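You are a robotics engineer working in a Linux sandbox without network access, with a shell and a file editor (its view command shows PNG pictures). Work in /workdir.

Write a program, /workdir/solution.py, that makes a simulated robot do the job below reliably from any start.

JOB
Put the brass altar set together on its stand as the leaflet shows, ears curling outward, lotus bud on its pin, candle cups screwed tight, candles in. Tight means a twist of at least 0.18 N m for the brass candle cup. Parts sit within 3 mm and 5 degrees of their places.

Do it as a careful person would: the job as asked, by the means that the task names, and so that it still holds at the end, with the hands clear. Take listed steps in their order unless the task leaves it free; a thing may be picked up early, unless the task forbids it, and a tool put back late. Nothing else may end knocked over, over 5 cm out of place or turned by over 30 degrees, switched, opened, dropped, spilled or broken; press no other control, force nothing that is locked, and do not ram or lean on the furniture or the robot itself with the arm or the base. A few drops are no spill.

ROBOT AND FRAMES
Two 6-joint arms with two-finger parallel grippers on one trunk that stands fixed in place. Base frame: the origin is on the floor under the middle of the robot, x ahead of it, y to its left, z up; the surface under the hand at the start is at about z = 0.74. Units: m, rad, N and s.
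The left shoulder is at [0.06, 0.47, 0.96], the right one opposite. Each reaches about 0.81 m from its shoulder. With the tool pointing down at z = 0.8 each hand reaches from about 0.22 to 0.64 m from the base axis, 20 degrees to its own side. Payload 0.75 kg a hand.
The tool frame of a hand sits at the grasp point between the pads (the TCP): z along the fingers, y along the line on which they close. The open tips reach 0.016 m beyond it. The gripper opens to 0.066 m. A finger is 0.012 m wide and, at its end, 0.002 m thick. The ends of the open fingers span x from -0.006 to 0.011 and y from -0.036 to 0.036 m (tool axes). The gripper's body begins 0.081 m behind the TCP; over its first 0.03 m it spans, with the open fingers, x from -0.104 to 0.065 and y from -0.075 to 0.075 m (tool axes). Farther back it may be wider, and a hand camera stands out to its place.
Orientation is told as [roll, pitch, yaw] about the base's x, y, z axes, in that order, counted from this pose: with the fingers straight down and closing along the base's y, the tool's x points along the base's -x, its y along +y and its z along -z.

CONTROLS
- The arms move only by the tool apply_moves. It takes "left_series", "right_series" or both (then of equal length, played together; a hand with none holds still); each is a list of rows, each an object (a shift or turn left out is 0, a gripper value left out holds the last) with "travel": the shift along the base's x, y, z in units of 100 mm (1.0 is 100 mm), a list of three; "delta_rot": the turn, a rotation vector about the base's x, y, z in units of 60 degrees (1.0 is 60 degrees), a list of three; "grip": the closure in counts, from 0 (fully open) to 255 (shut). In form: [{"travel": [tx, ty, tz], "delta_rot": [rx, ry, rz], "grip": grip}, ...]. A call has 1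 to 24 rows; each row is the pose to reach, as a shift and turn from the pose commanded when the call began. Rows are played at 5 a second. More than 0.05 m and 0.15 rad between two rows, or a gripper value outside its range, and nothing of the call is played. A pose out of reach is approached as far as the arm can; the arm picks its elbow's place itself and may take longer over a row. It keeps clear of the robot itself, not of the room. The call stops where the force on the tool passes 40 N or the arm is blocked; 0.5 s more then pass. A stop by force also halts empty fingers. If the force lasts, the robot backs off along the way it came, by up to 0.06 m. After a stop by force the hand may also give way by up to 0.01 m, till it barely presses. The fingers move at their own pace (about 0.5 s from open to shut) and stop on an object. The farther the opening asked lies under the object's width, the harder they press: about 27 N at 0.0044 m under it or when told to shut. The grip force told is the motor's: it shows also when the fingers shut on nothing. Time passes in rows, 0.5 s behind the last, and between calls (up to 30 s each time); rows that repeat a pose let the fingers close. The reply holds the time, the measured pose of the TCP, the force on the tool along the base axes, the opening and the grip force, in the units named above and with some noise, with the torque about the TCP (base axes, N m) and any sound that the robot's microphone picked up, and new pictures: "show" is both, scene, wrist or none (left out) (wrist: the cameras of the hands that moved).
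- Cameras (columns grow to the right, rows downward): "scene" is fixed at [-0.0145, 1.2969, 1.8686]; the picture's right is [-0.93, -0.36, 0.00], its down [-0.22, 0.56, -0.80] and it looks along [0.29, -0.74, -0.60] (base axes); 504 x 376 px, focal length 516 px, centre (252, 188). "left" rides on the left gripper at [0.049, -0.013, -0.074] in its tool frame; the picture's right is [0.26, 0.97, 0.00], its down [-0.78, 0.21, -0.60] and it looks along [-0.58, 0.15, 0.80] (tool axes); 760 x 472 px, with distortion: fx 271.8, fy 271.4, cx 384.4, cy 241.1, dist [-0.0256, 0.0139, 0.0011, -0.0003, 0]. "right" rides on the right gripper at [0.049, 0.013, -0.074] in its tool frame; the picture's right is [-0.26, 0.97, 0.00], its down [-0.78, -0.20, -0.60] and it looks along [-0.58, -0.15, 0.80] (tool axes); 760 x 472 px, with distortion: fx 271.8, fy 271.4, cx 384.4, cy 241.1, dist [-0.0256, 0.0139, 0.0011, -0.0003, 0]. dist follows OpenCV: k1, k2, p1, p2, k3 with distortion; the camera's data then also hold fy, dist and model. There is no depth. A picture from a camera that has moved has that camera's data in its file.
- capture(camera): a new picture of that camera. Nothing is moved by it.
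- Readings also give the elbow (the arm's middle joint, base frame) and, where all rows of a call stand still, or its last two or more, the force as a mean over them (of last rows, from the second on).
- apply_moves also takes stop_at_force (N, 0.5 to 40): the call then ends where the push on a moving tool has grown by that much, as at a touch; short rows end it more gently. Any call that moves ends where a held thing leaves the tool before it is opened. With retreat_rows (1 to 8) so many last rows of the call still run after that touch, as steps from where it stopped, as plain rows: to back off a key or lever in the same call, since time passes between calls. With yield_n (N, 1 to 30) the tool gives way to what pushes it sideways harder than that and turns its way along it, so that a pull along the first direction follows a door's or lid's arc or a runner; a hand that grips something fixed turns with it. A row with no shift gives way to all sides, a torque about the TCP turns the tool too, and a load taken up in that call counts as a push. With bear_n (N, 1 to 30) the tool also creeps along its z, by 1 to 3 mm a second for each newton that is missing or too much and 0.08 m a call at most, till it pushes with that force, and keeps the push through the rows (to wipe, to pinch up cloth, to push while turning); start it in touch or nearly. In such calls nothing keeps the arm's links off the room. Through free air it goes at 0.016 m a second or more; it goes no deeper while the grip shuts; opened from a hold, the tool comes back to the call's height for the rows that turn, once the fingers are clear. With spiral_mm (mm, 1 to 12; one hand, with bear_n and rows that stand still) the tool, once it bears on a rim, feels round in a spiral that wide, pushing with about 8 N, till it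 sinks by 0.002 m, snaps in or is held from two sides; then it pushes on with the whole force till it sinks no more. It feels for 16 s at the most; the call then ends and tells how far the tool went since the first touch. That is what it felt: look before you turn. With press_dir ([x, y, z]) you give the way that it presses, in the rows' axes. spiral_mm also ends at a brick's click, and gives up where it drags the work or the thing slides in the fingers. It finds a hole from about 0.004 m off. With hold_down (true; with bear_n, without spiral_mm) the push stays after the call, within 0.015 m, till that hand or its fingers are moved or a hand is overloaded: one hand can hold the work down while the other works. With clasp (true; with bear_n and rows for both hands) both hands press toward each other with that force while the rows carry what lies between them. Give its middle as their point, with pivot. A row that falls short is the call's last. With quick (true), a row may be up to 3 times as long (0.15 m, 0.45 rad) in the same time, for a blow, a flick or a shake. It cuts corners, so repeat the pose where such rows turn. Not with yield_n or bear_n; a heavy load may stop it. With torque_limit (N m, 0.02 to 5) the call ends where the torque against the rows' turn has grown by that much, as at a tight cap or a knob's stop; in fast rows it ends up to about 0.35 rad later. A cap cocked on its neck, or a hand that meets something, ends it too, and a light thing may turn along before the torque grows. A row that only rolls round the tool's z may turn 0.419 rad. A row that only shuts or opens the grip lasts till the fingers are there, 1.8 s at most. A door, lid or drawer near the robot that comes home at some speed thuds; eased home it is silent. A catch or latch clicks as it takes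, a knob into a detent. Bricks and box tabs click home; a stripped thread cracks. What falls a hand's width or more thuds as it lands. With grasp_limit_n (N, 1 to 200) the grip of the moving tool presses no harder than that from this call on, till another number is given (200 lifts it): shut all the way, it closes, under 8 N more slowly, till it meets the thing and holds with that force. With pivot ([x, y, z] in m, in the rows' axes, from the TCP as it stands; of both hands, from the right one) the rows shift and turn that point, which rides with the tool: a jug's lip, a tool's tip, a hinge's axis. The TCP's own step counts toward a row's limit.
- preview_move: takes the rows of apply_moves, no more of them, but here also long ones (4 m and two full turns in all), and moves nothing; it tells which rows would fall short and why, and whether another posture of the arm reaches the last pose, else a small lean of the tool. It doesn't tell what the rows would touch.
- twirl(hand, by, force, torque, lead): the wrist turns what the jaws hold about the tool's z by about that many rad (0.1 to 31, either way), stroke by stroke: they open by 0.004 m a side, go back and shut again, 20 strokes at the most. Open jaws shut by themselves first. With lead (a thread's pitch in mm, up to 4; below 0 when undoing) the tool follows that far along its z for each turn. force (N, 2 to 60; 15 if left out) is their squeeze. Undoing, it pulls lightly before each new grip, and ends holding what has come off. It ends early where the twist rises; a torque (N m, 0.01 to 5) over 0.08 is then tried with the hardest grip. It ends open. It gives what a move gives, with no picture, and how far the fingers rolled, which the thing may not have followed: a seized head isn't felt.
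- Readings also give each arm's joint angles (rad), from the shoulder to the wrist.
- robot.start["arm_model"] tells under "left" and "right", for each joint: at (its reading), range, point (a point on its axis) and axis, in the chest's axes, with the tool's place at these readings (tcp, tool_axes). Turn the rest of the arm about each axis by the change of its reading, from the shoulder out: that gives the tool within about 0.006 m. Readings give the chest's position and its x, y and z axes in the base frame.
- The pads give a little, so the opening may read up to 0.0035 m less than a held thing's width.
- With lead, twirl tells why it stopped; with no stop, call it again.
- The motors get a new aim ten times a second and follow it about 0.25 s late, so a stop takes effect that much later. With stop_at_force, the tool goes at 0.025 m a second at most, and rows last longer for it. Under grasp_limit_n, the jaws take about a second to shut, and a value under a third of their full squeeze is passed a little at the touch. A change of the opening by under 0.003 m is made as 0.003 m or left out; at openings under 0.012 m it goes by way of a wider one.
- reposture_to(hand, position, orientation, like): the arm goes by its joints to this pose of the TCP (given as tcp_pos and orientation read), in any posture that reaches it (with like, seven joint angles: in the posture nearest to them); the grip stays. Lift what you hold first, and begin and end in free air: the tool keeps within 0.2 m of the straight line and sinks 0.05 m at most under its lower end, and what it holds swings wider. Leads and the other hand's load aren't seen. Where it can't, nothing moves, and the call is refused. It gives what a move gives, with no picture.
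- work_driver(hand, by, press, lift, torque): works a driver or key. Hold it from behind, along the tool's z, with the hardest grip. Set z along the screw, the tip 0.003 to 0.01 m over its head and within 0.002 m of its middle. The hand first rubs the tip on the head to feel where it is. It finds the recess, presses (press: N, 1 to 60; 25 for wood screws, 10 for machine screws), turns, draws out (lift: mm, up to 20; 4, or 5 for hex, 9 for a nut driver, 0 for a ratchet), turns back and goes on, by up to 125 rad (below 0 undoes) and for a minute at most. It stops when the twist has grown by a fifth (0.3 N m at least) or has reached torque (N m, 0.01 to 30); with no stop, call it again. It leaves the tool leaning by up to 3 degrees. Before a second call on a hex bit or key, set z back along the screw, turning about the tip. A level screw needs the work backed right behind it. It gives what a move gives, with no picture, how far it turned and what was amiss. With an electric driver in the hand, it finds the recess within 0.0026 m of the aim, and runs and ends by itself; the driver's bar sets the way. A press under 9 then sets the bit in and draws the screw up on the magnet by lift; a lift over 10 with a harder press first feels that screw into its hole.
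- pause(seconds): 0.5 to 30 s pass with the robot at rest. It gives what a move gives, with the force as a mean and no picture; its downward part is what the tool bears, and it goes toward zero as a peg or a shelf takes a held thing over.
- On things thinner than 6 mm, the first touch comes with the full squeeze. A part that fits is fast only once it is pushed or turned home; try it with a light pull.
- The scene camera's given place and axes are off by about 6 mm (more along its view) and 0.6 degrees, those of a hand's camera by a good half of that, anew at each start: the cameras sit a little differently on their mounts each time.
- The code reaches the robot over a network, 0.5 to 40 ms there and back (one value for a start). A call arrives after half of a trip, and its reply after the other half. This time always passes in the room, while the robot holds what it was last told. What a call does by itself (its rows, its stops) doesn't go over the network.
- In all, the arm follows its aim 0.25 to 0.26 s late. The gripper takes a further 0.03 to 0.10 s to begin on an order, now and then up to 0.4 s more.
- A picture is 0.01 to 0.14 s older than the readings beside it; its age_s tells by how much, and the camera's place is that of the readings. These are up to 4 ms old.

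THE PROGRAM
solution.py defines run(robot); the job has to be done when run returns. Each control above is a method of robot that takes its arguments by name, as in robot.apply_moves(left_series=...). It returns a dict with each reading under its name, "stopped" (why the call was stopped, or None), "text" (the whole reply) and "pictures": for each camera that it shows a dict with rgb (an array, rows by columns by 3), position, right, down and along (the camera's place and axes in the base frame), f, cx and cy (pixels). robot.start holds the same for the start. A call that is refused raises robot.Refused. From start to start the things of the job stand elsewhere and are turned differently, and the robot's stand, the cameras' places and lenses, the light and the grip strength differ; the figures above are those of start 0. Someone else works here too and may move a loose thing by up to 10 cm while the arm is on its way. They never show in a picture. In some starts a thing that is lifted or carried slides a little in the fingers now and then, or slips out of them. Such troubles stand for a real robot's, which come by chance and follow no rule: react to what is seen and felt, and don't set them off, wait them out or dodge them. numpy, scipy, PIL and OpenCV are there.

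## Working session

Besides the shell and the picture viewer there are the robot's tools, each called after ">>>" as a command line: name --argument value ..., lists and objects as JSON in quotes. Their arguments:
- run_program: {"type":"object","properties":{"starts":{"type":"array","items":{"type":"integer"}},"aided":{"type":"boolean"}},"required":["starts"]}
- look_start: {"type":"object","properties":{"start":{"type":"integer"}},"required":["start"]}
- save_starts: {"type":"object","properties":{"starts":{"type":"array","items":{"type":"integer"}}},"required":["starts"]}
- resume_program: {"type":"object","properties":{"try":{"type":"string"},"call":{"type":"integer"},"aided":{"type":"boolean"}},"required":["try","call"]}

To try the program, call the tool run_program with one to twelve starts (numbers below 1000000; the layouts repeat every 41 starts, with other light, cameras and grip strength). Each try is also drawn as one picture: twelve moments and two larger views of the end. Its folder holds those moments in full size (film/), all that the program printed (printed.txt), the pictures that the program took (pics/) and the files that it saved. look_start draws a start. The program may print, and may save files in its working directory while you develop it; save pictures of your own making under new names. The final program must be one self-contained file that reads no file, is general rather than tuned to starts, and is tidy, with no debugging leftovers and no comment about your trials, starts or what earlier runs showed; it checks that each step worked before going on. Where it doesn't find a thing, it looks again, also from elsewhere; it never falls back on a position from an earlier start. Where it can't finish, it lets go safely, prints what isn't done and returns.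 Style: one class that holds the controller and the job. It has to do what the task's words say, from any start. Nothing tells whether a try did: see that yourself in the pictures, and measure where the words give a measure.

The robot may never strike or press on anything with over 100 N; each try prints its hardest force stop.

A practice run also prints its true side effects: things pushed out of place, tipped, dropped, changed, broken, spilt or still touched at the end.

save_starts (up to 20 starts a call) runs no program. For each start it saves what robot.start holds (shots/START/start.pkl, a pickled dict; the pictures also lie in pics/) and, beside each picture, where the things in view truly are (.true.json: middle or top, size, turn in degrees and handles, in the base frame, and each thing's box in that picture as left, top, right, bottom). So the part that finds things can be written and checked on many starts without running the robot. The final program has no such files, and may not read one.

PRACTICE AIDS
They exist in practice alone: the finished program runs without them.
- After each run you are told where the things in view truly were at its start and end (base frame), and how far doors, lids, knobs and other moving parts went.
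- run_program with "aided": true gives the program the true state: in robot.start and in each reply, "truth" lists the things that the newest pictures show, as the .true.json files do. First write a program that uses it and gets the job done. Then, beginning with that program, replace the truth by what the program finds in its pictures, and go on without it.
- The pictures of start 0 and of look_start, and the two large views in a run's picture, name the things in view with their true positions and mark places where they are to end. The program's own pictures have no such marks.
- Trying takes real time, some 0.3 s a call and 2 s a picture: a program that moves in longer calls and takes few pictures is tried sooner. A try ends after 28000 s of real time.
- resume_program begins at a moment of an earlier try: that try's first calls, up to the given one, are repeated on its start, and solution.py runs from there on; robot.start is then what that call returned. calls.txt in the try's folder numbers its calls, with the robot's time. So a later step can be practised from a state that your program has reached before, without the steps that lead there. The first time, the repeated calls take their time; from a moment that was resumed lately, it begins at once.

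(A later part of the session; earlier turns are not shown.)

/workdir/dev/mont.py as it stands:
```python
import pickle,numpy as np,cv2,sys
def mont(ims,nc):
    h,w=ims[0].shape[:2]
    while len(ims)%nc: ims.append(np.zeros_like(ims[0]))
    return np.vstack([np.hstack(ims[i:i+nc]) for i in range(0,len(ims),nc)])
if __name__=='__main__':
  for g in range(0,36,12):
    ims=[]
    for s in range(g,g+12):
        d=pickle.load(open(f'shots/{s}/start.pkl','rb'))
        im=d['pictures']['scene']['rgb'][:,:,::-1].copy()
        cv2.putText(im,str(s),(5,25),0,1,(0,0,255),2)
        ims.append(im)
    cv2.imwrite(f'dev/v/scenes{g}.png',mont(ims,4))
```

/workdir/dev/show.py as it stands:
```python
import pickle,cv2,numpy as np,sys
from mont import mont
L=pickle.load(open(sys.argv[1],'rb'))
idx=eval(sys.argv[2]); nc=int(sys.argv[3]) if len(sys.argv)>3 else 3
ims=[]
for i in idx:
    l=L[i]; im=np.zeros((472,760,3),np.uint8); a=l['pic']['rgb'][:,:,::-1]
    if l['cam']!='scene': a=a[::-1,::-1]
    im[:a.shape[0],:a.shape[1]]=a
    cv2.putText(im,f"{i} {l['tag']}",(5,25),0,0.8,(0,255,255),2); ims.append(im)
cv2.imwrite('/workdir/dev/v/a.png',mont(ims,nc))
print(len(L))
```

View /workdir/dev/v/a.png

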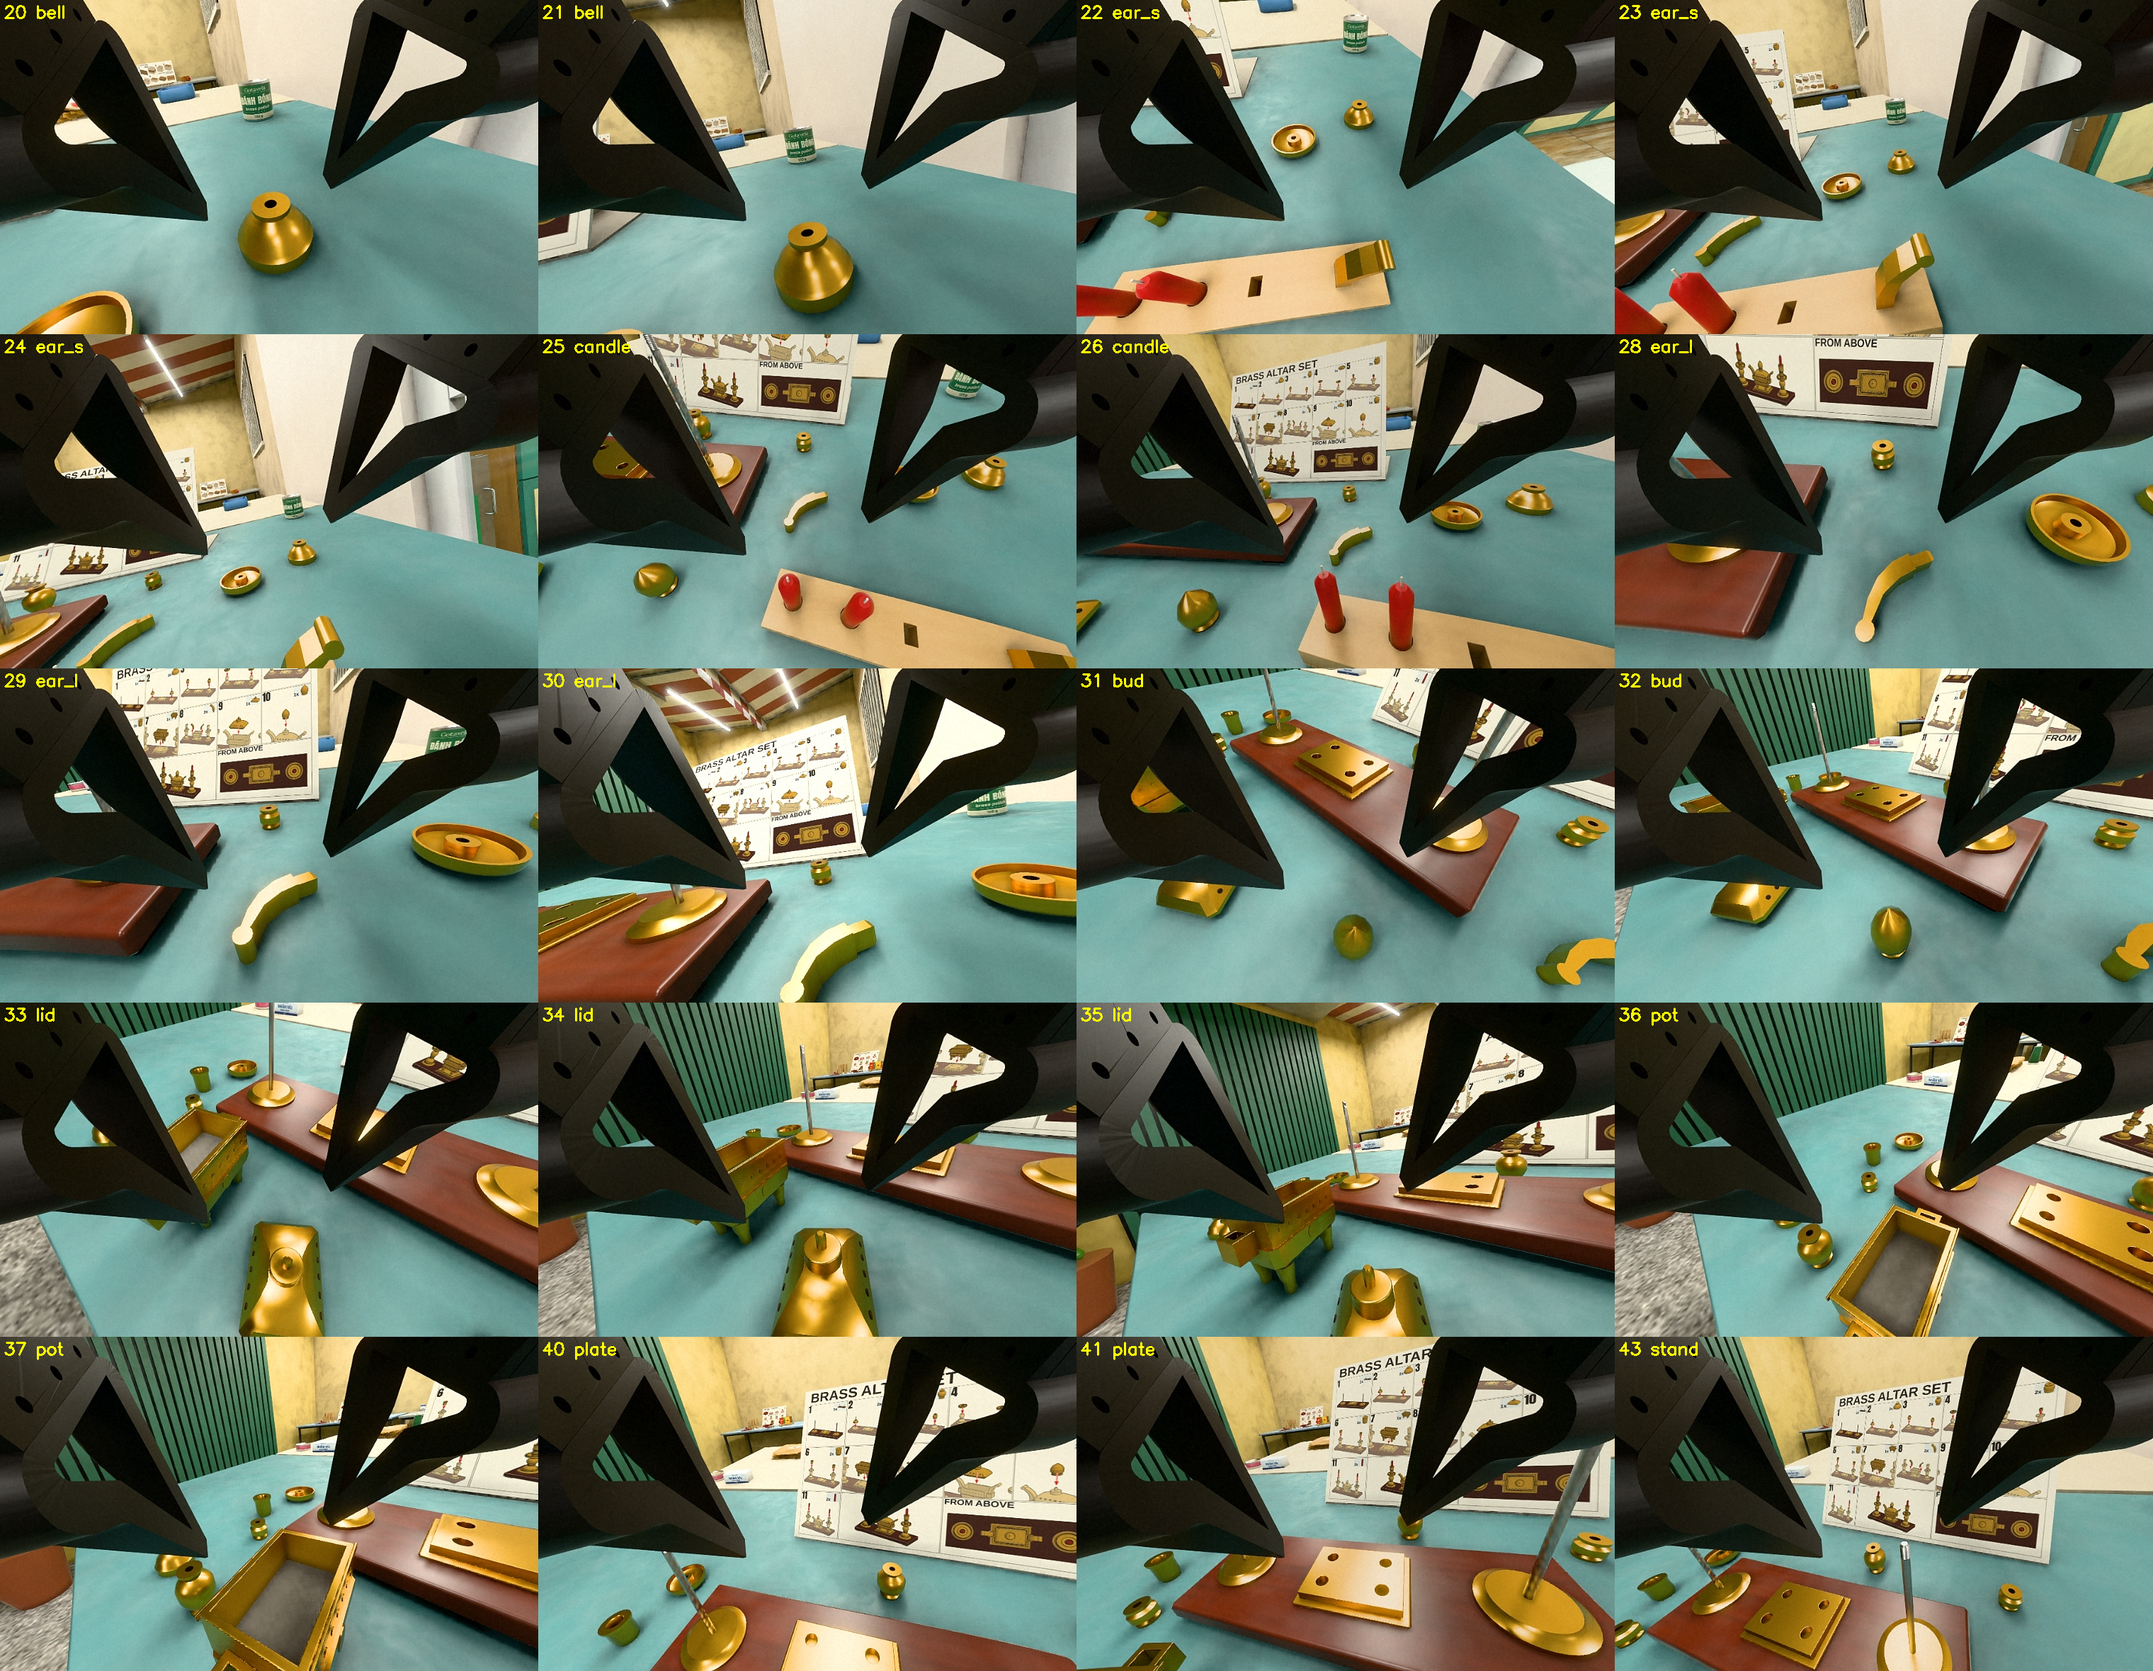

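```bash
cd /workdir/dev; python3 show.py ../runs/005_start0/log.pkl "[46,47,48,49,50,51]" 3; python3 -c "
import pickle
L=pickle.load(open('../runs/005_start0/log.pkl','rb'))
seen={}
for l in L:
    for t in l['truth'] or []:
        seen[t['name']]=t
for t in seen.values(): print(t)
print([len(l['truth'] or []) for l in L])
"
```

```text
53
{'name': 'brass bell piece', 'centre': [0.353, 0.228, 0.755], 'size': [0.046, 0.046, 0.03], 'yaw': -74.0, 'tilt': 0, 'foot_top_z': [0.74, 0.77]}
{'name': 'brass vase piece', 'centre': [0.348, 0.143, 0.763], 'size': [0.034, 0.034, 0.045], 'yaw': 39.0, 'tilt': 0, 'foot_top_z': [0.74, 0.785]}
{'name': 'brass drip pan', 'centre': [0.556, -0.422, 0.747], 'size': [0.058, 0.058, 0.015], 'yaw': 161.0, 'tilt': 0, 'foot_top_z': [0.74, 0.755]}
{'name': 'brass neck piece', 'centre': [0.628, -0.273, 0.752], 'size': [0.024, 0.024, 0.024], 'yaw': 147.0, 'tilt': 0, 'foot_top_z': [0.74, 0.764]}
{'name': 'red altar candle', 'centre': [0.401, -0.297, 0.775], 'size': [0.013, 0.013, 0.063], 'yaw': -97.0, 'tilt': 0, 'foot_top_z': [0.744, 0.807]}
{'name': 'brass censer ear', 'centre': [0.498, -0.296, 0.748], 'size': [0.036, 0.016, 0.059], 'yaw': -154.0, 'tilt': 90, 'foot_top_z': [0.74, 0.756]}
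{'name': 'brass censer pot', 'centre': [0.374, 0.052, 0.777], 'size': [0.114, 0.056, 0.074], 'yaw': -167.0, 'tilt': 0, 'foot_top_z': [0.74, 0.814]}
{'name': 'brass censer lid', 'centre': [0.359, -0.05, 0.765], 'size': [0.08, 0.054, 0.05], 'yaw': -147.0, 'tilt': 0, 'foot_top_z': [0.74, 0.79]}
{'name': 'brass lotus bud', 'centre': [0.402, -0.176, 0.758], 'size': [0.027, 0.027, 0.037], 'yaw': 36.0, 'tilt': 0, 'foot_top_z': [0.74, 0.777]}
{'name': 'brass candle cup', 'centre': [0.512, 0.231, 0.757], 'size': [0.029, 0.029, 0.034], 'yaw': 174.0, 'tilt': 0, 'foot_top_z': [0.74, 0.774]}
{'name': 'pine holder', 'centre': [0.391, -0.379, 0.75], 'size': [0.2, 0.044, 0.02], 'yaw': -97.0, 'tilt': 0, 'foot_top_z': [0.74, 0.76]}
{'name': 'rosewood altar stand', 'centre': [0.53, -0.04, 0.82], 'size': [0.37, 0.13, 0.161], 'yaw': -90.0, 'tilt': 0, 'foot_top_z': [0.74, 0.901]}
[16, 16, 16, 16, 16, 16, 16, 16, 16, 16, 16, 16, 16, 16, 16, 16, 16, 16, 16, 16, 16, 16, 16, 16, 16, 16, 16, 16, 16, 16, 16, 16, 16, 16, 16, 16, 16, 16, 16, 16, 16, 16, 16, 16, 16, 16, 16, 16, 16, 15, 15, 14, 15]
```

View /workdir/dev/v/a.png

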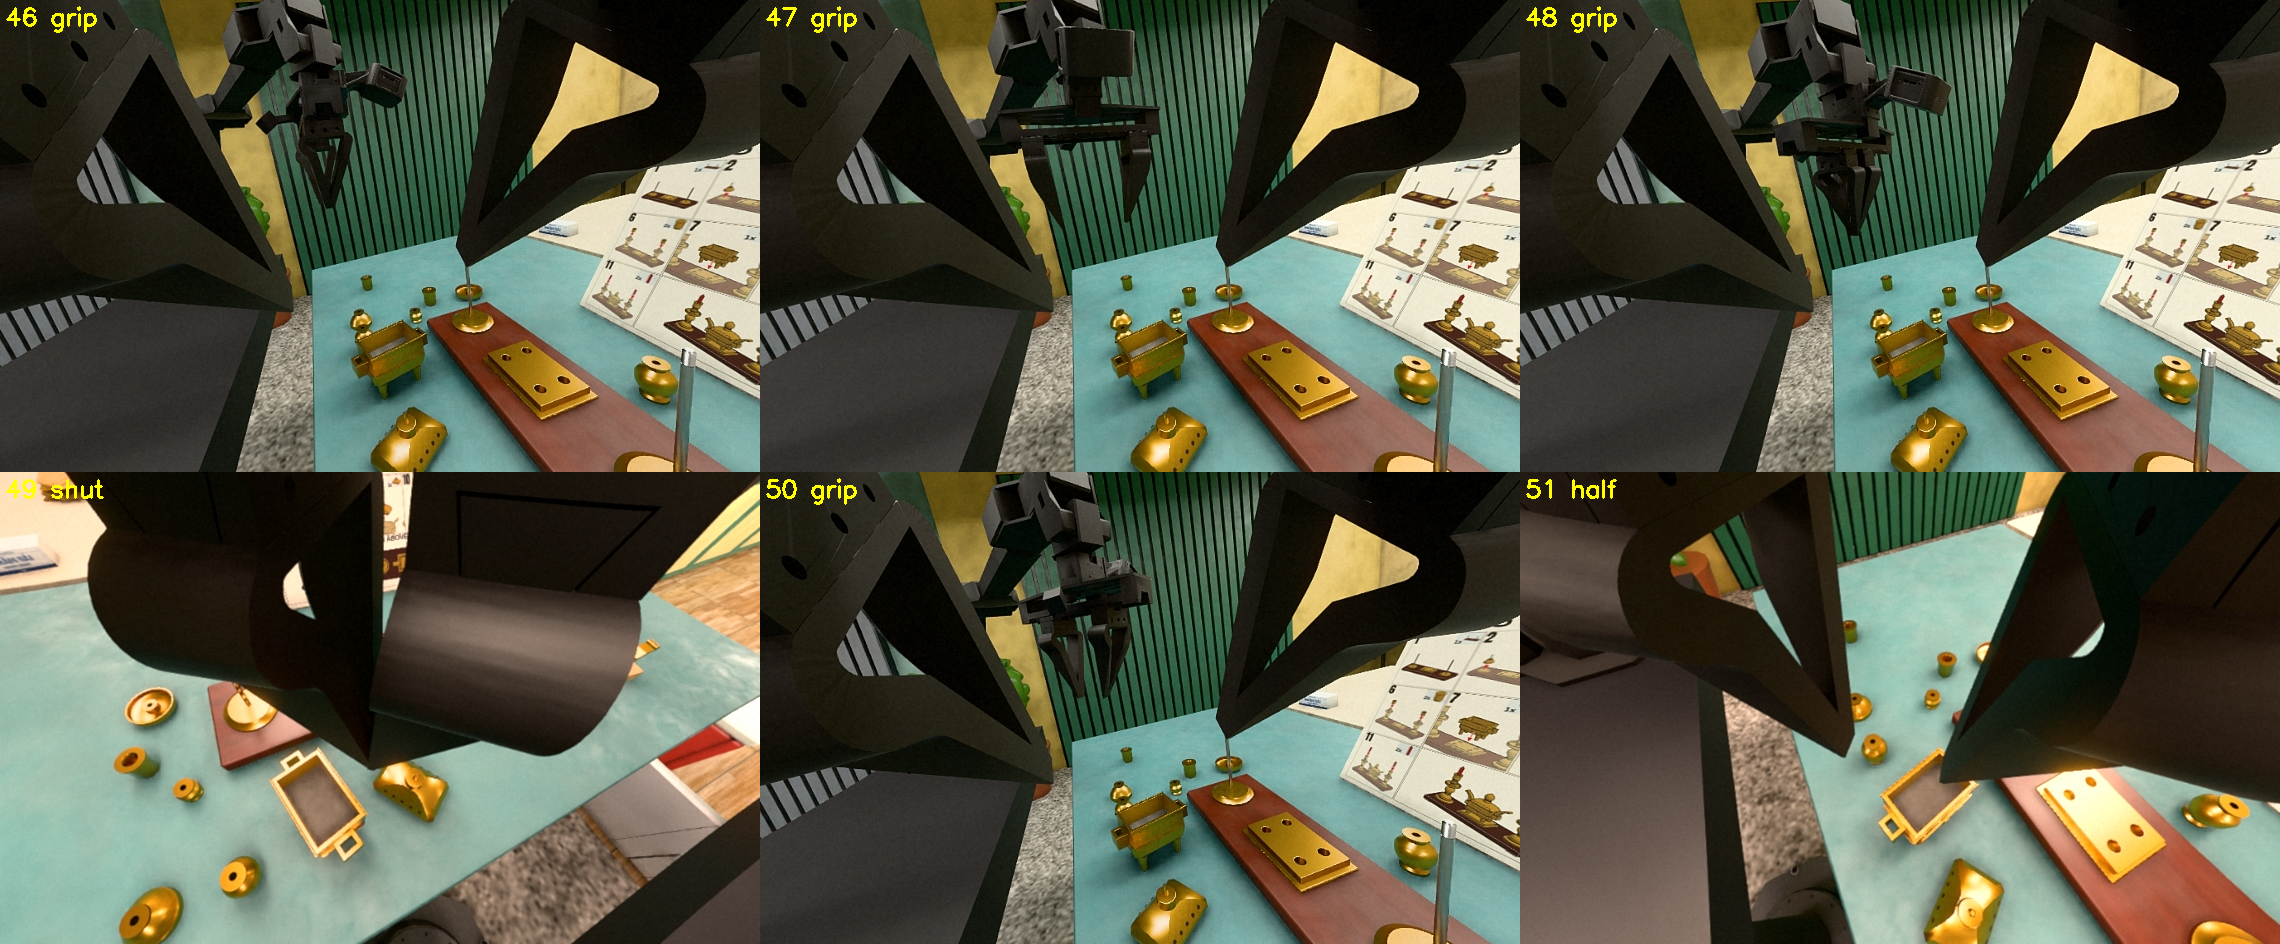

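```bash
cd /workdir/dev; cat > crop.py <<'E'
import pickle,cv2,numpy as np,sys
from mont import mont
def crop(rgb,x0,y0,w,h,k,tag='',flip=True,gamma=1):
    # coordinates are those of the picture turned by 180 degrees when flip
    a=rgb[:,:,::-1]
    if flip: a=a[::-1,::-1]
    a=(255*(a/255.)**gamma).astype(np.uint8)
    M=np.array([[k,0,-k*x0+(k-1)/2],[0,k,-k*y0+(k-1)/2]],float)
    im=cv2.warpAffine(np.ascontiguousarray(a),M,(int(w*k),int(h*k)),flags=cv2.INTER_CUBIC)
    st=10 if k>=5 else 20 if k>=3 else 50
    for x in range(int(np.ceil(x0/st))*st,int(x0+w),st):
        u=int((x-x0+.5)*k); cv2.line(im,(u,0),(u,6),(255,255,255)); cv2.putText(im,str(x),(u-12,18),0,0.4,(255,255,255))
    for y in range(int(np.ceil(y0/st))*st,int(y0+h),st):
        u=int((y-y0+.5)*k); cv2.line(im,(0,u),(6,u),(255,255,255)); cv2.putText(im,str(y),(8,u+4),0,0.4,(255,255,255))
    cv2.putText(im,str(tag),(40,45),0,0.7,(0,255,255),2)
    return im
if __name__=='__main__':
    L=pickle.load(open(sys.argv[1],'rb')); spec=eval(sys.argv[2]); w,h,k,nc=eval(sys.argv[3])
    cv2.imwrite('/workdir/dev/v/a.png',mont([crop(L[i]['pic']['rgb'],x-w/2,y-h/2,w,h,k,i) for i,x,y in spec],nc))
E
python3 crop.py ../runs/005_start0/log.pkl "[(41,400,370),(43,330,370),(36,620,330),(16,380,380)]" "(320,200,3,2)"
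```

```text
(no output)
```

View /workdir/dev/v/a.png

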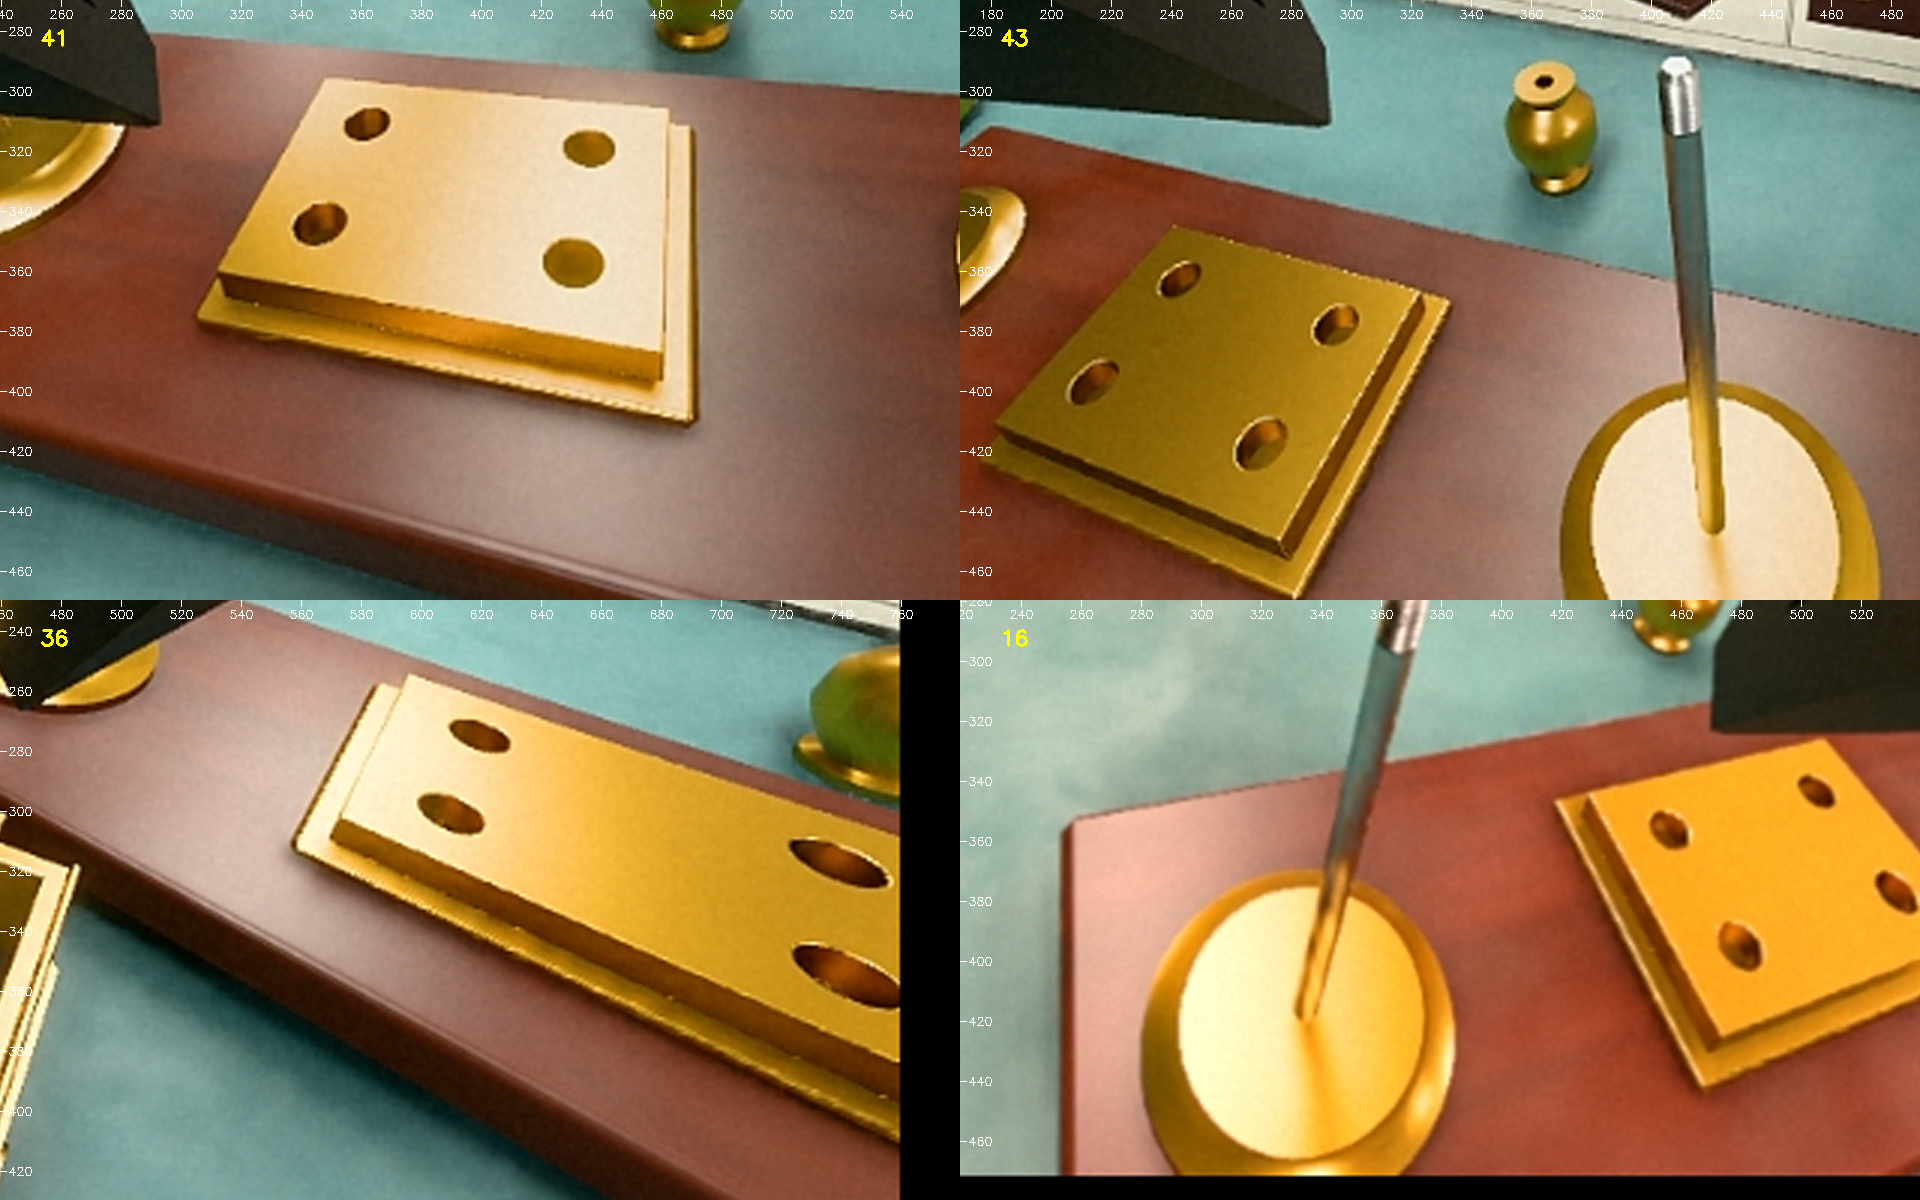

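```bash
cd /workdir/dev; python3 crop.py ../runs/005_start0/log.pkl "[(21,390,380),(5,580,405),(11,395,395),(11,270,295),(2,375,355),(30,680,305),(32,390,375),(26,310,385),(7,415,320),(46,655,380),(29,660,255),(35,410,420)]" "(130,130,4,4)"
```

```text
(no output)
```

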